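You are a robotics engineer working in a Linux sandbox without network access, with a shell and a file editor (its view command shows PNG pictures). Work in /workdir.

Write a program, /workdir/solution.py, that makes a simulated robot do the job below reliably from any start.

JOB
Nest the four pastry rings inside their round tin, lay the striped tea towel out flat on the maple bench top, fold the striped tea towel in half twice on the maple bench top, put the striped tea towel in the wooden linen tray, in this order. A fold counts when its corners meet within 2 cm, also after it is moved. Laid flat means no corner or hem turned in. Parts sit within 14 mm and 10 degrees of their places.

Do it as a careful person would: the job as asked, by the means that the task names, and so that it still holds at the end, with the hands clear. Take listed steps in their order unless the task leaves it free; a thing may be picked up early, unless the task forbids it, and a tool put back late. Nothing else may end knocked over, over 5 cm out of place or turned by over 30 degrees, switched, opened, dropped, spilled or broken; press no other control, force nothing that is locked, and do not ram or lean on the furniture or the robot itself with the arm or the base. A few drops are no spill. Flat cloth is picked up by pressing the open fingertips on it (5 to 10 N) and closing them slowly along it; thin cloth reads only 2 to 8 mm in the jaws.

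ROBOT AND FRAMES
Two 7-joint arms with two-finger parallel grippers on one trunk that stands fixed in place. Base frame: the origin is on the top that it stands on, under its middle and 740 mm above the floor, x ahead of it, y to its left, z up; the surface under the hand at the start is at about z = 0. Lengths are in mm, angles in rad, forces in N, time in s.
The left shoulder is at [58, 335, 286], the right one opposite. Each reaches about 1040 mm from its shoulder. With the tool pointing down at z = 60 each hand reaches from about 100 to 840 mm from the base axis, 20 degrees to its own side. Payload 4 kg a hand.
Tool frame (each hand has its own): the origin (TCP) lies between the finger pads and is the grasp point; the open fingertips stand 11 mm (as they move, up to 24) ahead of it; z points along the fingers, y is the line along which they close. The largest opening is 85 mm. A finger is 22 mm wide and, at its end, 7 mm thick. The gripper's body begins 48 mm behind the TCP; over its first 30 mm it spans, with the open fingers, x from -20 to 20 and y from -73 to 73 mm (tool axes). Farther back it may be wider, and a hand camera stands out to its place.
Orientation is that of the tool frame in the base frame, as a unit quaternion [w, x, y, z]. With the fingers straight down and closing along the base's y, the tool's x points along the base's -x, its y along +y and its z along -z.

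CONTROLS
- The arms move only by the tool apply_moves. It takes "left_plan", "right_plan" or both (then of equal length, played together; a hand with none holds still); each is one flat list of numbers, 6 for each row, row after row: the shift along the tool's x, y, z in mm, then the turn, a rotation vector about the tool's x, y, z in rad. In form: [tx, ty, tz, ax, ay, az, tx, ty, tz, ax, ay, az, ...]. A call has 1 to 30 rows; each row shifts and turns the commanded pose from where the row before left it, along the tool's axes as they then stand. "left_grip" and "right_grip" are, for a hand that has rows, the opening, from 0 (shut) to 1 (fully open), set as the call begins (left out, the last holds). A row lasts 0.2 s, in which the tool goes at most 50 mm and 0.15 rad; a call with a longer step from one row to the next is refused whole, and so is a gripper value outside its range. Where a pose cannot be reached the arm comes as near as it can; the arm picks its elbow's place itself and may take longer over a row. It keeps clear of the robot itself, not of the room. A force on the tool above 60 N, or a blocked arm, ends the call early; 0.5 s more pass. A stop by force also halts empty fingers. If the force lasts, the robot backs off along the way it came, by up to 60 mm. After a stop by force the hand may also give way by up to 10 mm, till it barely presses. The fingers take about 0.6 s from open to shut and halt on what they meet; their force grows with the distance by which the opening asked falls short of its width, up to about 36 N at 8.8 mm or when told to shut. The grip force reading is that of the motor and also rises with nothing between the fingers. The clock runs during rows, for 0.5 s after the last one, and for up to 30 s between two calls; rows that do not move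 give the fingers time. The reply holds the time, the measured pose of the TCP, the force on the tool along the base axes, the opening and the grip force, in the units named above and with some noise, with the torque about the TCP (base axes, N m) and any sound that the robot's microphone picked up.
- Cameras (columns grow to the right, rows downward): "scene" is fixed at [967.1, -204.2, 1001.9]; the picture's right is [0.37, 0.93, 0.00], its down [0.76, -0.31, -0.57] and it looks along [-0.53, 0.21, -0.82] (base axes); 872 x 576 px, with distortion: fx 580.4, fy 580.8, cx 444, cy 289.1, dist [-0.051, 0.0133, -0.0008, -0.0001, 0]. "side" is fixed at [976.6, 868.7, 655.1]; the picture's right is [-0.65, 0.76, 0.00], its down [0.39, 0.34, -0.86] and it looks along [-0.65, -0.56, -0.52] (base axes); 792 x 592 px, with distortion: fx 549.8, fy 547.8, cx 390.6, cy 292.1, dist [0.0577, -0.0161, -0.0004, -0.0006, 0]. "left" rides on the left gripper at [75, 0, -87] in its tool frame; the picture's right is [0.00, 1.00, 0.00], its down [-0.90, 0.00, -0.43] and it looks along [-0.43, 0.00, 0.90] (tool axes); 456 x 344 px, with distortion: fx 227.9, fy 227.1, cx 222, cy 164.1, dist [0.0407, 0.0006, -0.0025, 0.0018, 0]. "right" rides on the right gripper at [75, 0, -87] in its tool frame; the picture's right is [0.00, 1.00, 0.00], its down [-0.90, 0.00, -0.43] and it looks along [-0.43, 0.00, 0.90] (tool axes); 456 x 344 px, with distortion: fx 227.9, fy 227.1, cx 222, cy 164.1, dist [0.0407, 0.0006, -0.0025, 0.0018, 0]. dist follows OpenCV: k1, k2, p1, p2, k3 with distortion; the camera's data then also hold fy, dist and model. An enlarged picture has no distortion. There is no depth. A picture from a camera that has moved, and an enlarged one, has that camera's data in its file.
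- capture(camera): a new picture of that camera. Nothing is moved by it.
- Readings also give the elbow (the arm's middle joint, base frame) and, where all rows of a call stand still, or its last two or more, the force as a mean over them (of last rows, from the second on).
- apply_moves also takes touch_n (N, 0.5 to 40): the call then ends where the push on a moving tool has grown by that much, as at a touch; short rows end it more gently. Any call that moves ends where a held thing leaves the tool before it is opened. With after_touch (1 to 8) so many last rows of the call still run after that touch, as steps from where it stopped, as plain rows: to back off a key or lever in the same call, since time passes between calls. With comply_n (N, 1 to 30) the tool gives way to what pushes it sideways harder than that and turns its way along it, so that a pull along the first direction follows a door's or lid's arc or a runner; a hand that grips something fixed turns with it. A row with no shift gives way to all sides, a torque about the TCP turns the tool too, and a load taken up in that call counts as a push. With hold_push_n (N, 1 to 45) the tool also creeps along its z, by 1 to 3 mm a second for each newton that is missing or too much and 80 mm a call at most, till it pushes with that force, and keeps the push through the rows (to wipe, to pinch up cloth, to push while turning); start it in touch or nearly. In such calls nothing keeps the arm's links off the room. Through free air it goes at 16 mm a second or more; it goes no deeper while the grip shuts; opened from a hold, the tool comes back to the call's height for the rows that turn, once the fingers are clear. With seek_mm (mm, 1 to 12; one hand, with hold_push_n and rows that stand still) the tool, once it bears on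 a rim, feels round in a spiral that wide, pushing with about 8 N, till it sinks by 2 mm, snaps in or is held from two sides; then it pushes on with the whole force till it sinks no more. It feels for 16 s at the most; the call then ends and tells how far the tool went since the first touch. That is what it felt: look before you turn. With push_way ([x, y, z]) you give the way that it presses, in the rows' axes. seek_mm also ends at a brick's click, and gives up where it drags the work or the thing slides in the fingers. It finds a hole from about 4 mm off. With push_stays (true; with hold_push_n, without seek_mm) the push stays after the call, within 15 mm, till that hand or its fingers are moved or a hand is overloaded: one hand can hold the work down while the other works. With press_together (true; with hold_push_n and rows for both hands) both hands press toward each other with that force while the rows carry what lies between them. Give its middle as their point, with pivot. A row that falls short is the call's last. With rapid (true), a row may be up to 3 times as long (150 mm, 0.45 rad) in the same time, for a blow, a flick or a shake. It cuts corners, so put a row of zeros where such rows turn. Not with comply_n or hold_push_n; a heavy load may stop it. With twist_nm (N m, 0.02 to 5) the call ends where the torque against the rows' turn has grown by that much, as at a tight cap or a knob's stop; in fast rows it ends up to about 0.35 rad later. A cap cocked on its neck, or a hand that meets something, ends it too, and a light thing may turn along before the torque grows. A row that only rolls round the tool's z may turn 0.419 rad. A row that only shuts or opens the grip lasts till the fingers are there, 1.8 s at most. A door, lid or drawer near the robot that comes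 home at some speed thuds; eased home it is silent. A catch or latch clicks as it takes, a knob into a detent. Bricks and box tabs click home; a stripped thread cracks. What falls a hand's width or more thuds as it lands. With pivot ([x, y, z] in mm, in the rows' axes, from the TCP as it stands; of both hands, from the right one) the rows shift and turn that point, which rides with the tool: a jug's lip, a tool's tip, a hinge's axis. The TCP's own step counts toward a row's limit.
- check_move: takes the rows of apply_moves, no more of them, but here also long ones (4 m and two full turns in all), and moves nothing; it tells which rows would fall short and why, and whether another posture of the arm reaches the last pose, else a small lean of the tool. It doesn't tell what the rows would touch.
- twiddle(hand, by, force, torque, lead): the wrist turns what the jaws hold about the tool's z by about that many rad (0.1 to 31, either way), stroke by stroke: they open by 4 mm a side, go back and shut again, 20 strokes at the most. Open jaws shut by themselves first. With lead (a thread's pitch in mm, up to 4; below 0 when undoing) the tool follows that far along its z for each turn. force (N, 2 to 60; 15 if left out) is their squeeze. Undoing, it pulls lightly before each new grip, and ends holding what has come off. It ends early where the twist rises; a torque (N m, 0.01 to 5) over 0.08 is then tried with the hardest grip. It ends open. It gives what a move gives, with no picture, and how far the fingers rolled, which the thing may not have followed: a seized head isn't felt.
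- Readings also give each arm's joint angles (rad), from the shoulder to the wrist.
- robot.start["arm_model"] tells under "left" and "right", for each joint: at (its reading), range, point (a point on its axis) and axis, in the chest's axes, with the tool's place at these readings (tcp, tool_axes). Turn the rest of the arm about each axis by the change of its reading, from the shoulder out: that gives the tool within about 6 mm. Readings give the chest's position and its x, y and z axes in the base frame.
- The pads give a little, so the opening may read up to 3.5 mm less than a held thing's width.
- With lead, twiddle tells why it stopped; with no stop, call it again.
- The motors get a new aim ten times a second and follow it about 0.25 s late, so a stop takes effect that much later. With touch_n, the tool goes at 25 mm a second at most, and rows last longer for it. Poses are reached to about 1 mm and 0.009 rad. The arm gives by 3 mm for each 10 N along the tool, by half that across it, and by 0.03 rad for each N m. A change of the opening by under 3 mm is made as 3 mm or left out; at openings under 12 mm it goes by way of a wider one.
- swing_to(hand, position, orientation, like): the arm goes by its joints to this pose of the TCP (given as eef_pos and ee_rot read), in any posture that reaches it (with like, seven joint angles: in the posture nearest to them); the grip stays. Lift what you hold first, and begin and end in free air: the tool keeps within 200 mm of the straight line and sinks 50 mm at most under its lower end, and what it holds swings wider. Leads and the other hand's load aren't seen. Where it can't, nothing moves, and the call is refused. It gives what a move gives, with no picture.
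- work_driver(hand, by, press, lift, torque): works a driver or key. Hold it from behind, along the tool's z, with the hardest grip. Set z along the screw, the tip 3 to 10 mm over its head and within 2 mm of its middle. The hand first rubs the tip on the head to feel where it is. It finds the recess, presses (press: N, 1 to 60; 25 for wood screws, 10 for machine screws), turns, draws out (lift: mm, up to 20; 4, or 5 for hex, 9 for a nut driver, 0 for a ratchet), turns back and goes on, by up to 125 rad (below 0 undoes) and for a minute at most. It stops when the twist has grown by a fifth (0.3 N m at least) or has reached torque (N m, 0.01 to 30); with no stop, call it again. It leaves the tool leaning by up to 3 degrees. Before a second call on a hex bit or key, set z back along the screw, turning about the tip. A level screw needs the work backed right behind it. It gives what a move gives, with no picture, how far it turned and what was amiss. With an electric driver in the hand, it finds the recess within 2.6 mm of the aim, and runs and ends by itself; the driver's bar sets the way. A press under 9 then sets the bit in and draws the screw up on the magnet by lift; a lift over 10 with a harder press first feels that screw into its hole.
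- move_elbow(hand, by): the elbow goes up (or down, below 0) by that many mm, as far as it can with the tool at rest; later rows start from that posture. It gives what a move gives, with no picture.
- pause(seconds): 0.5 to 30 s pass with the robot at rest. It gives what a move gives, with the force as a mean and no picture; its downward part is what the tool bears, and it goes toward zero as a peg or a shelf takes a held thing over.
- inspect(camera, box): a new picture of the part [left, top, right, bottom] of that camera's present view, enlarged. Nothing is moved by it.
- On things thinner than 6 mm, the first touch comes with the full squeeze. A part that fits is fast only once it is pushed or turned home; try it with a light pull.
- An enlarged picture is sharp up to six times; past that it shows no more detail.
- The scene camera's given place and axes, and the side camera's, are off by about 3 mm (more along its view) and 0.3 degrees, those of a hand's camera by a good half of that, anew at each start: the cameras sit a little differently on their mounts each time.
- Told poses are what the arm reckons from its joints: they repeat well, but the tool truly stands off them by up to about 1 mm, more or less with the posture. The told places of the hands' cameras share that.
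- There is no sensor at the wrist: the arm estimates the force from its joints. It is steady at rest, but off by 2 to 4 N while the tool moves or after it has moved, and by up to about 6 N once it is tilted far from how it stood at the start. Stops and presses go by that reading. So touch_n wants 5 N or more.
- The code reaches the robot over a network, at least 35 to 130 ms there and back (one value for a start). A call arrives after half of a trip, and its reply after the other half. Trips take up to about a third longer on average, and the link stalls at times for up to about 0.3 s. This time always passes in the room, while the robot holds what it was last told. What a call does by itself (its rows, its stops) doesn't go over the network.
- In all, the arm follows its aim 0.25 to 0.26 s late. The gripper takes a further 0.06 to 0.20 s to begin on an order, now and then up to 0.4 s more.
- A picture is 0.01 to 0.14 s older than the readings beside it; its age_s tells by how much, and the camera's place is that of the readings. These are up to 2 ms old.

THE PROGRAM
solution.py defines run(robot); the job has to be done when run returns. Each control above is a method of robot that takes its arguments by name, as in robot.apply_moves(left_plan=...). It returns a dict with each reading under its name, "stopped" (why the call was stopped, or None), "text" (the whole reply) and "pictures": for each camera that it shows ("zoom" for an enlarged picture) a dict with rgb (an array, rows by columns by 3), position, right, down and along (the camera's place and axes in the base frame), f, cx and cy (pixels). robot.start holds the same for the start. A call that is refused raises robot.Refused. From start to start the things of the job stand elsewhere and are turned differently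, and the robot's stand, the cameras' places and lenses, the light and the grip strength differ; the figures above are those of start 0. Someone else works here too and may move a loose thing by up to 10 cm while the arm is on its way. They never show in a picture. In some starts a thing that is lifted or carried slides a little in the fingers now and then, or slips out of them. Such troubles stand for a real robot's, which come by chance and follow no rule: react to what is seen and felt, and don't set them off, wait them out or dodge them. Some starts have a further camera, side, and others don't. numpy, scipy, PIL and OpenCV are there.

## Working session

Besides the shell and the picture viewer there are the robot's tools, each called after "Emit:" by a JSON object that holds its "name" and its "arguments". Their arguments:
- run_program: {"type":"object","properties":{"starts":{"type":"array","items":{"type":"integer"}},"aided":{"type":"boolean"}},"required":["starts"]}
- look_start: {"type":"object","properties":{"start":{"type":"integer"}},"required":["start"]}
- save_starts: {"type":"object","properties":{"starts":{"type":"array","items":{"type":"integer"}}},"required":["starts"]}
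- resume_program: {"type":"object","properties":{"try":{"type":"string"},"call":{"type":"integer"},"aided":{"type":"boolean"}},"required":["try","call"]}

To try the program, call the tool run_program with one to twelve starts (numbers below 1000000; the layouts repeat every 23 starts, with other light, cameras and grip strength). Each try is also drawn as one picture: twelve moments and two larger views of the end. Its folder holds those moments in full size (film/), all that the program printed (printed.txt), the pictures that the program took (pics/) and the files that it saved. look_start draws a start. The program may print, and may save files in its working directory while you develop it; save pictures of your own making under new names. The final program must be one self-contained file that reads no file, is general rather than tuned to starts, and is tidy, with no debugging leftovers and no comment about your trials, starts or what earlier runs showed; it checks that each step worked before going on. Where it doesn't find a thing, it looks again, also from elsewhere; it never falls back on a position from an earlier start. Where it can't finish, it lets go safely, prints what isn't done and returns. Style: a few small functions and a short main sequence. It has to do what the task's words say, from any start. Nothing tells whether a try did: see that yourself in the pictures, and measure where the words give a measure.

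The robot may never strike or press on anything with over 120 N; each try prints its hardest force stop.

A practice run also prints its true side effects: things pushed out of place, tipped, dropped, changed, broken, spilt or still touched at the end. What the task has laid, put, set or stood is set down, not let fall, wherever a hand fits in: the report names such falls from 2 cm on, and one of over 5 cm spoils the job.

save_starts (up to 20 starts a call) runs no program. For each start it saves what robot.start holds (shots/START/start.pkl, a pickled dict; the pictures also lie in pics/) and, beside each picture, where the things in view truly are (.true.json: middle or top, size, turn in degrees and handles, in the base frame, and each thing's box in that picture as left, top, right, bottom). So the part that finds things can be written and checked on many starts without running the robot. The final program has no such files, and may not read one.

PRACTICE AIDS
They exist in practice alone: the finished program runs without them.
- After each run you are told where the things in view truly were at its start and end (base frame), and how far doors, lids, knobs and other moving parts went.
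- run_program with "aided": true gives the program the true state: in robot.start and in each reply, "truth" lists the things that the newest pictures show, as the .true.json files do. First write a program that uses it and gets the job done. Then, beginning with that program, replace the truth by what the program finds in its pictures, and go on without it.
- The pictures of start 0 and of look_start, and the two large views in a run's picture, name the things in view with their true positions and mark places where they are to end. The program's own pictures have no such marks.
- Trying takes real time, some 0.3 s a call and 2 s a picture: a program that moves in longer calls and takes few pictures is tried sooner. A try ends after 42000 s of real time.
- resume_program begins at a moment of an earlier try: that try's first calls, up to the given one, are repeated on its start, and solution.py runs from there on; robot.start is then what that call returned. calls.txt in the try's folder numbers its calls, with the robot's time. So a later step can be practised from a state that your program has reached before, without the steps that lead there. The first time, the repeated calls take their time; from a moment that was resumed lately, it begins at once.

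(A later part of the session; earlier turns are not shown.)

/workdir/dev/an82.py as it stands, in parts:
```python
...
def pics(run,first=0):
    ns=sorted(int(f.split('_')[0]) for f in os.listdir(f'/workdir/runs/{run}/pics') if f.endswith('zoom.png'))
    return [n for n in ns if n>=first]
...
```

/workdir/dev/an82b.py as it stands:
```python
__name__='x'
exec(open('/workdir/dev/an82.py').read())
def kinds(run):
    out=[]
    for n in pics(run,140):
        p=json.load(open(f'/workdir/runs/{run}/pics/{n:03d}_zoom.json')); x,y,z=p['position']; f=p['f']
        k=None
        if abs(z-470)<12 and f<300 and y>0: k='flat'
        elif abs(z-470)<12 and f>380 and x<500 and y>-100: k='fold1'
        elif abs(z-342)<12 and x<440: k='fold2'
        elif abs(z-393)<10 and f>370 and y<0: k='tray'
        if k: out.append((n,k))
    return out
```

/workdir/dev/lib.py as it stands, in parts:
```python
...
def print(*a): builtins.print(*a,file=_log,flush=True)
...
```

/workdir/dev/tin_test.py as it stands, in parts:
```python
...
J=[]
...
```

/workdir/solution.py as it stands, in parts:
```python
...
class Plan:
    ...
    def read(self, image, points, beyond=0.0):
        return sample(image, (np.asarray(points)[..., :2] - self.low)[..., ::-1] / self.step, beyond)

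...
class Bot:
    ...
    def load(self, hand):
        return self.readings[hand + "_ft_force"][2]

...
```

View /tmp/m1.png

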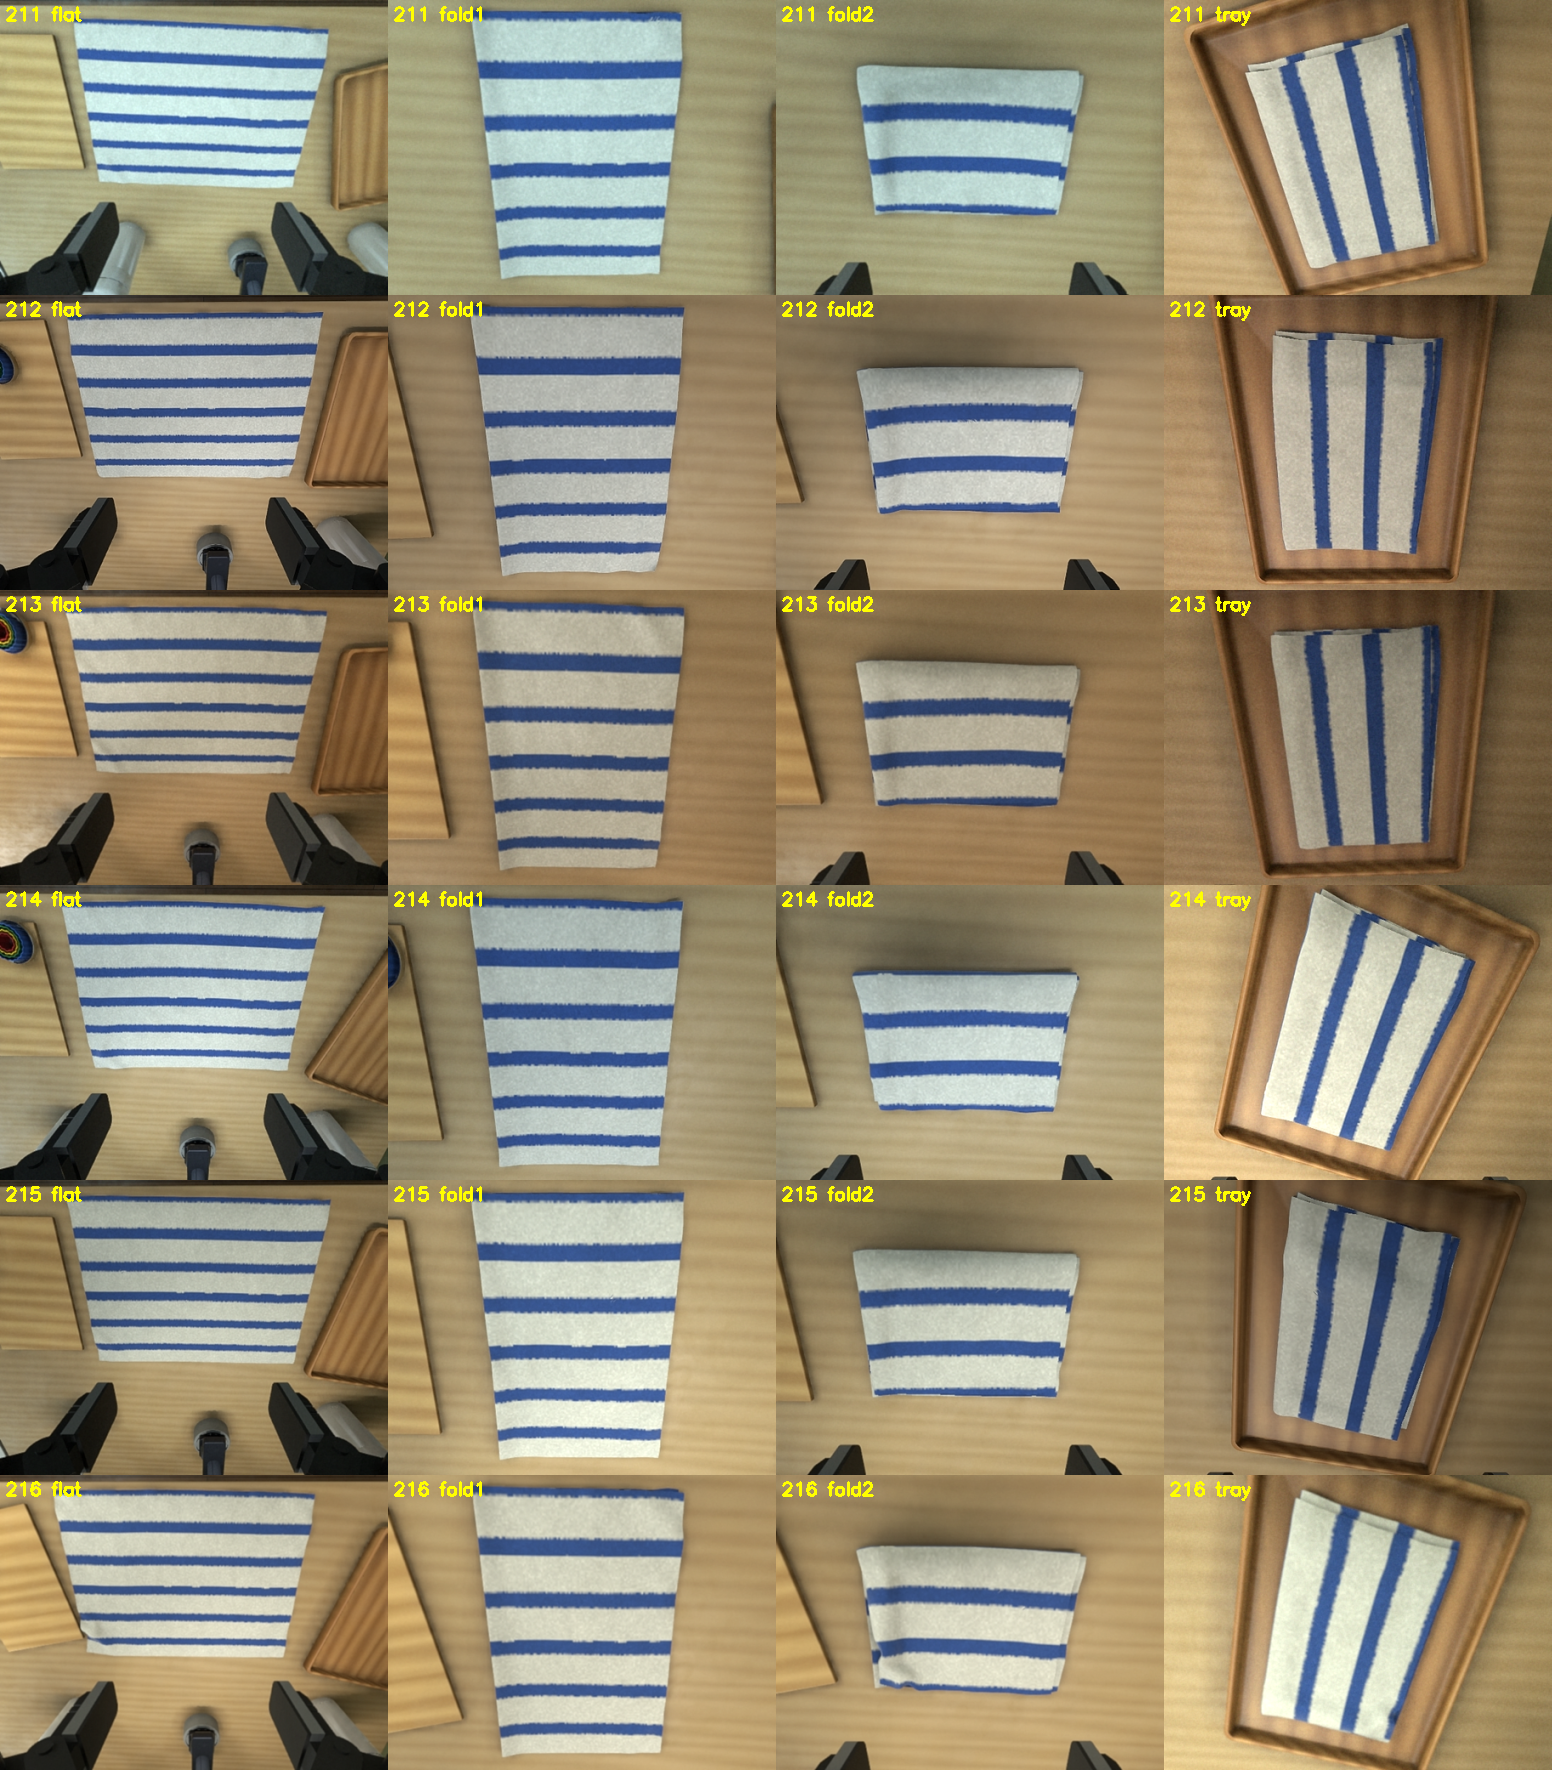

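View /tmp/m2.png

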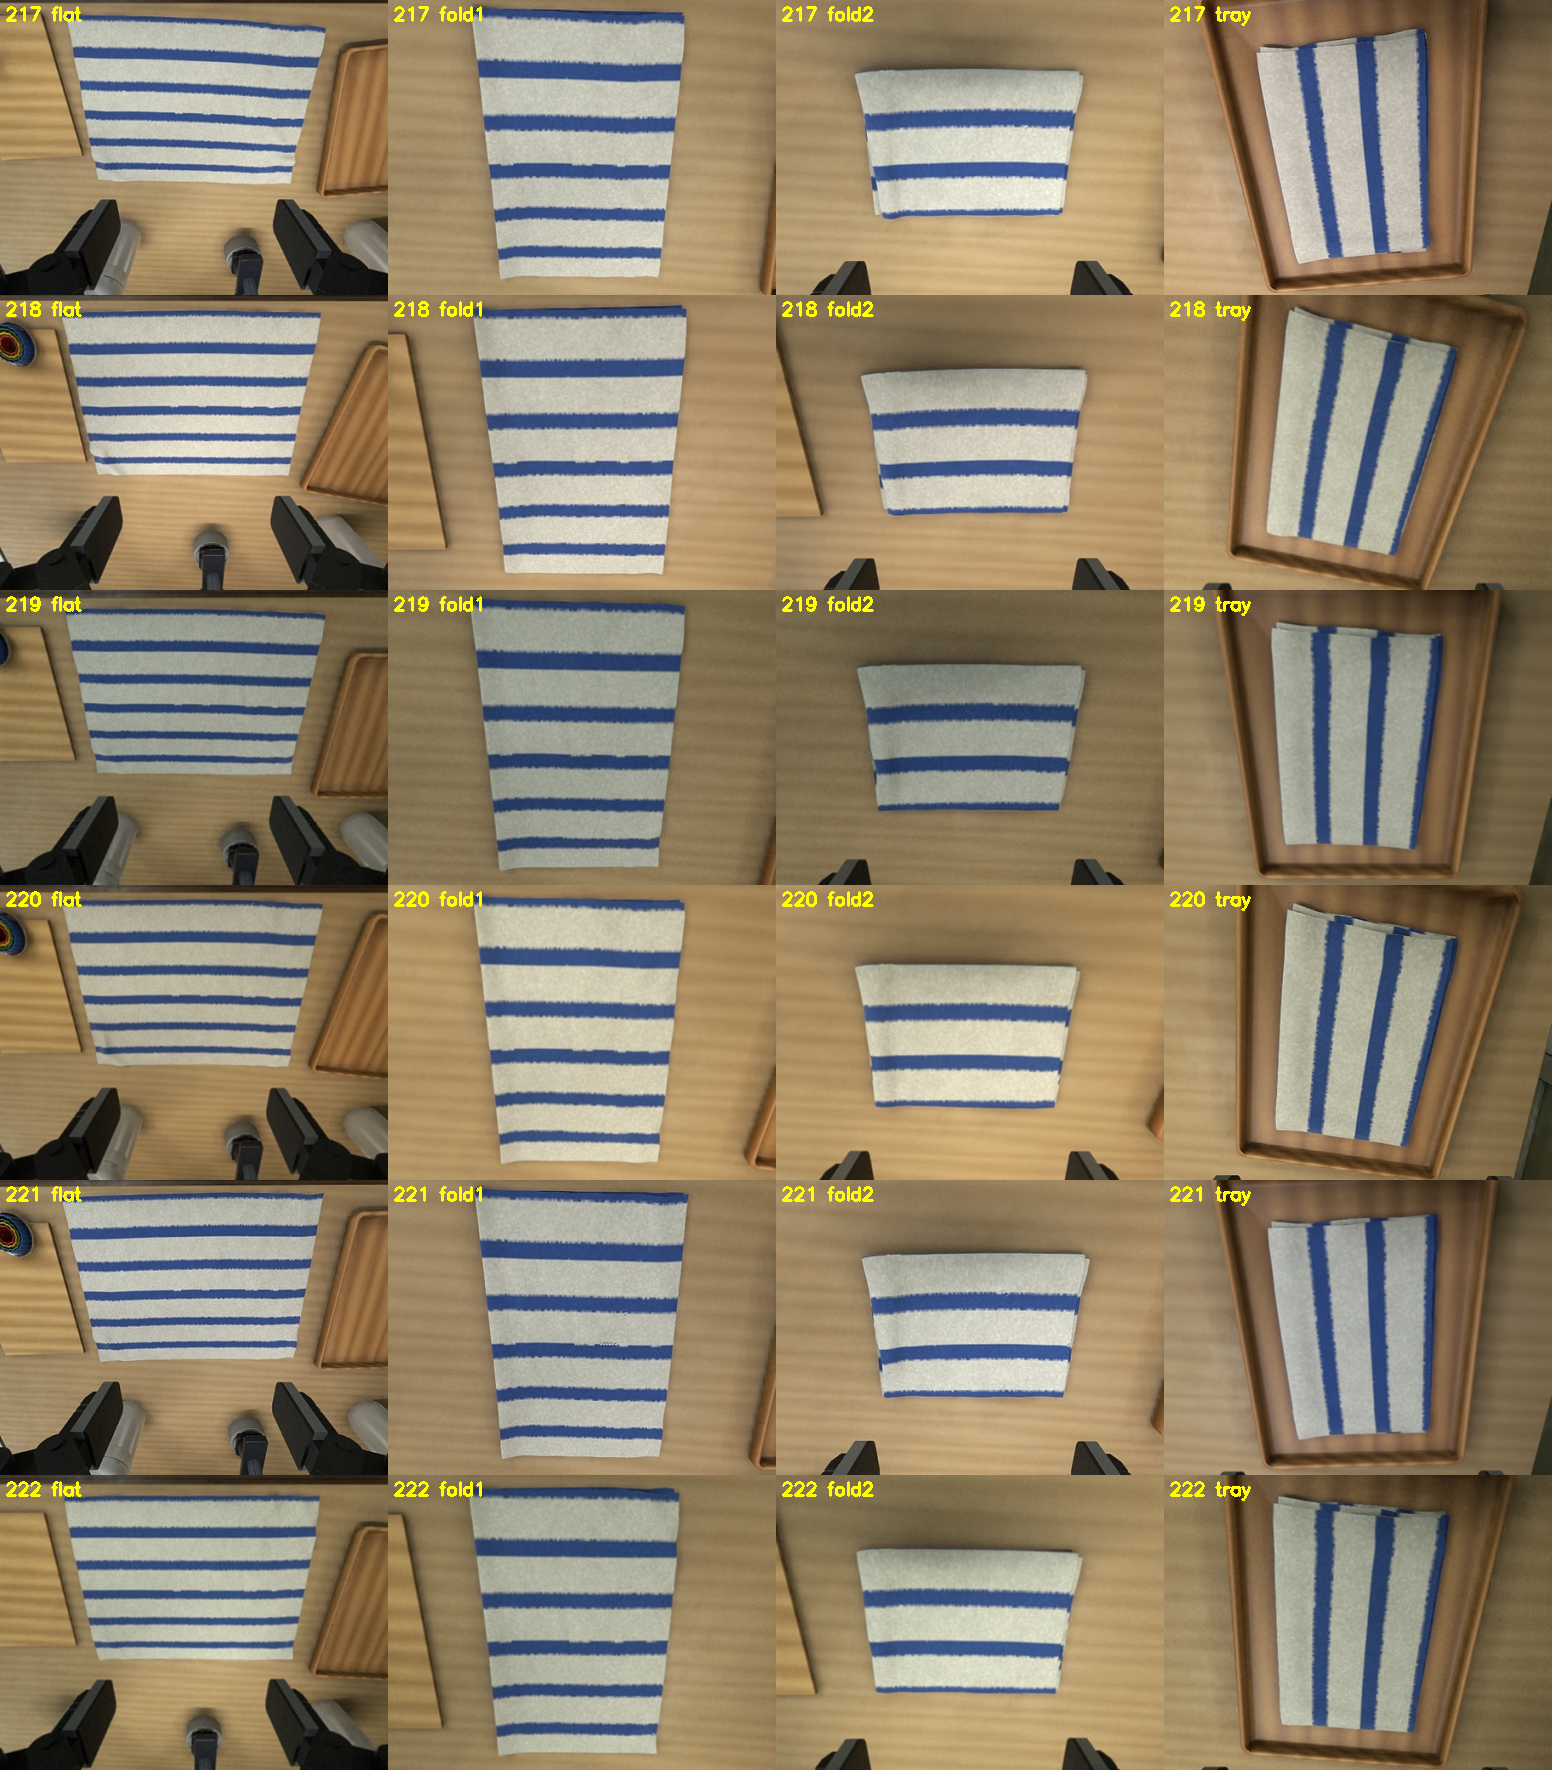

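```bash
cd /workdir && grep -nE "open\(|truth|pickle|imwrite|imread|log\(|TODO|debug|start [0-9]|trial" solution.py; grep -n "print(" solution.py; awk 'length>120' solution.py | wc -l; python3 - <<'EOF'
exec(open('/workdir/dev/an82b.py').read())
for s in range(211,223):
    run=f'083_start{s}'; K=kinds(run); first=[n for n,k in K if k=='flat'][0]; f1=[n for n,k in K if k=='fold1'][0]
    lays=[n for n in pics(run,first) if n<f1 and json.load(open(f'/workdir/runs/{run}/pics/{n:03d}_zoom.json'))['f']>900]
    print(s,'spreads from the heap',len(lays),'flat looks',sum(k=='flat' for n,k in K),'second folds',sum(k=='fold2' for n,k in K)//2)
EOF
```

```text
155:    logs = np.log(cv2.GaussianBlur(rgb.astype(np.float32), (0, 0), 0.8) / wood + 0.04)
360:        trial = changed(change)
361:        rim = circle(ring_top(trial), trial.axis, diameter / 2 - RIM_INSET, 90)
1095:            print("Trying again:", trouble)
1639:        print("Trying again:", trouble)
1768:            print("Beginning again with the towel:", trouble)
1778:            print(f"Not done, because {trouble}:", "; ".join(list(steps)[number:]))
0
211 spreads from the heap 1 flat looks 5 second folds 1
212 spreads from the heap 3 flat looks 11 second folds 1
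213 spreads from the heap 1 flat looks 3 second folds 1
214 spreads from the heap 1 flat looks 3 second folds 1
215 spreads from the heap 1 flat looks 6 second folds 1
216 spreads from the heap 3 flat looks 11 second folds 1
217 spreads from the heap 1 flat looks 3 second folds 1
218 spreads from the heap 1 flat looks 3 second folds 1
219 spreads from the heap 1 flat looks 3 second folds 1
220 spreads from the heap 1 flat looks 3 second folds 1
221 spreads from the heap 1 flat looks 3 second folds 1
222 spreads from the heap 1 flat looks 5 second folds 1
```

```bash
cd /workdir && grep -n "met something on the way in" -B8 solution.py | head -24; python3 - <<'EOF'
exec(open('/workdir/dev/an82b.py').read())
for s in (219,220):
    run=f'083_start{s}'; J={n:json.load(open(f'/workdir/runs/{run}/pics/{n:03d}_zoom.json')) for n in pics(run)}
    first=[n for n,k in kinds(run) if k=='flat'][0]
    print(s,'pictures before the towel',[n for n in J if n<first],'edge looks',[n for n,p in J.items() if n>first and abs(p['position'][2]-470)<12 and p['position'][0]>510 and p['f']>380])
EOF
md5sum solution.py
```

```text
924-
925-
926-def take(bot, grasp, diameter, lift):
927-    """Close the left hand on a round thing and lift it; the last stretch in is felt."""
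928-    inward = grasp.axes[:, 2]
929-    bot.move("left", Pose(at_height(grasp.at - 45 * inward, TRAVEL_HEIGHT), grasp.axes), shifted(grasp, -45 * inward),
930-             shifted(grasp, -20 * inward), grip=min(diameter + 18, MAX_OPENING))
931-    if bot.feel("left", grasp.at - bot.pose("left").at, 5) and norm(bot.pose("left").at - grasp.at) > 4:
932:        raise Trouble("the fingers met something on the way in")
219 pictures before the towel [4, 6, 10, 12, 14, 17, 19, 26, 27, 41, 43, 45, 48, 50, 57, 58, 72, 74, 76, 79, 81, 88, 89, 103, 105, 107, 110, 112, 123, 125, 127, 129, 132, 139, 140, 152, 155, 157, 161, 164, 166] edge looks [279, 327]
220 pictures before the towel [4, 6, 10, 12, 14, 17, 19, 26, 27, 41, 43, 45, 48, 50, 58, 59, 72, 75, 77, 79, 81, 89, 90, 103, 106, 108, 110, 112, 119, 120, 133, 136, 138, 142, 145, 147] edge looks [266, 314]
899d699bc89f75f4a3b5715995237b49  solution.py
```

View /workdir/runs/083_start219/film.png

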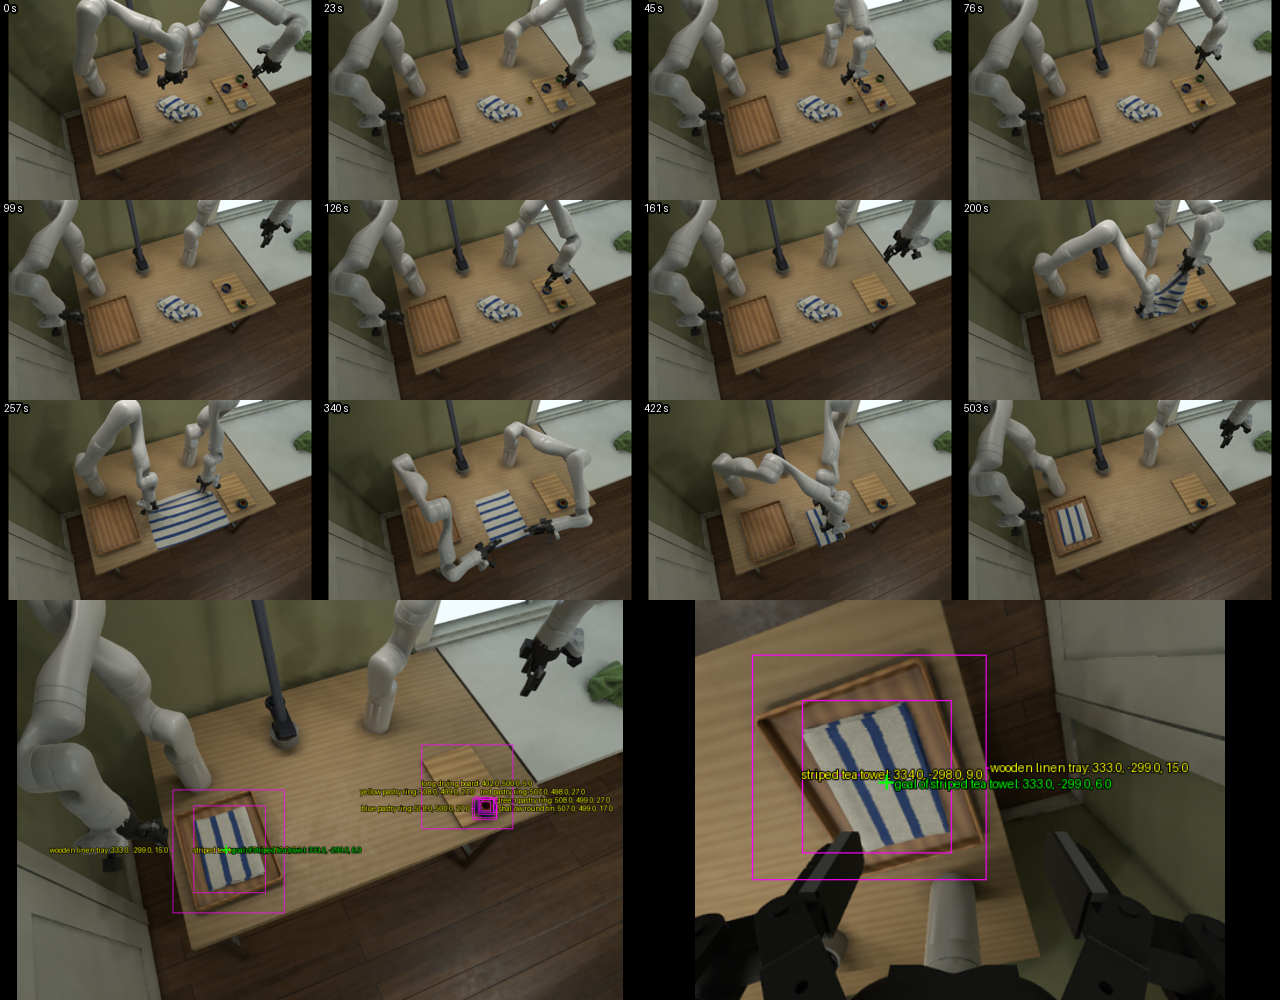

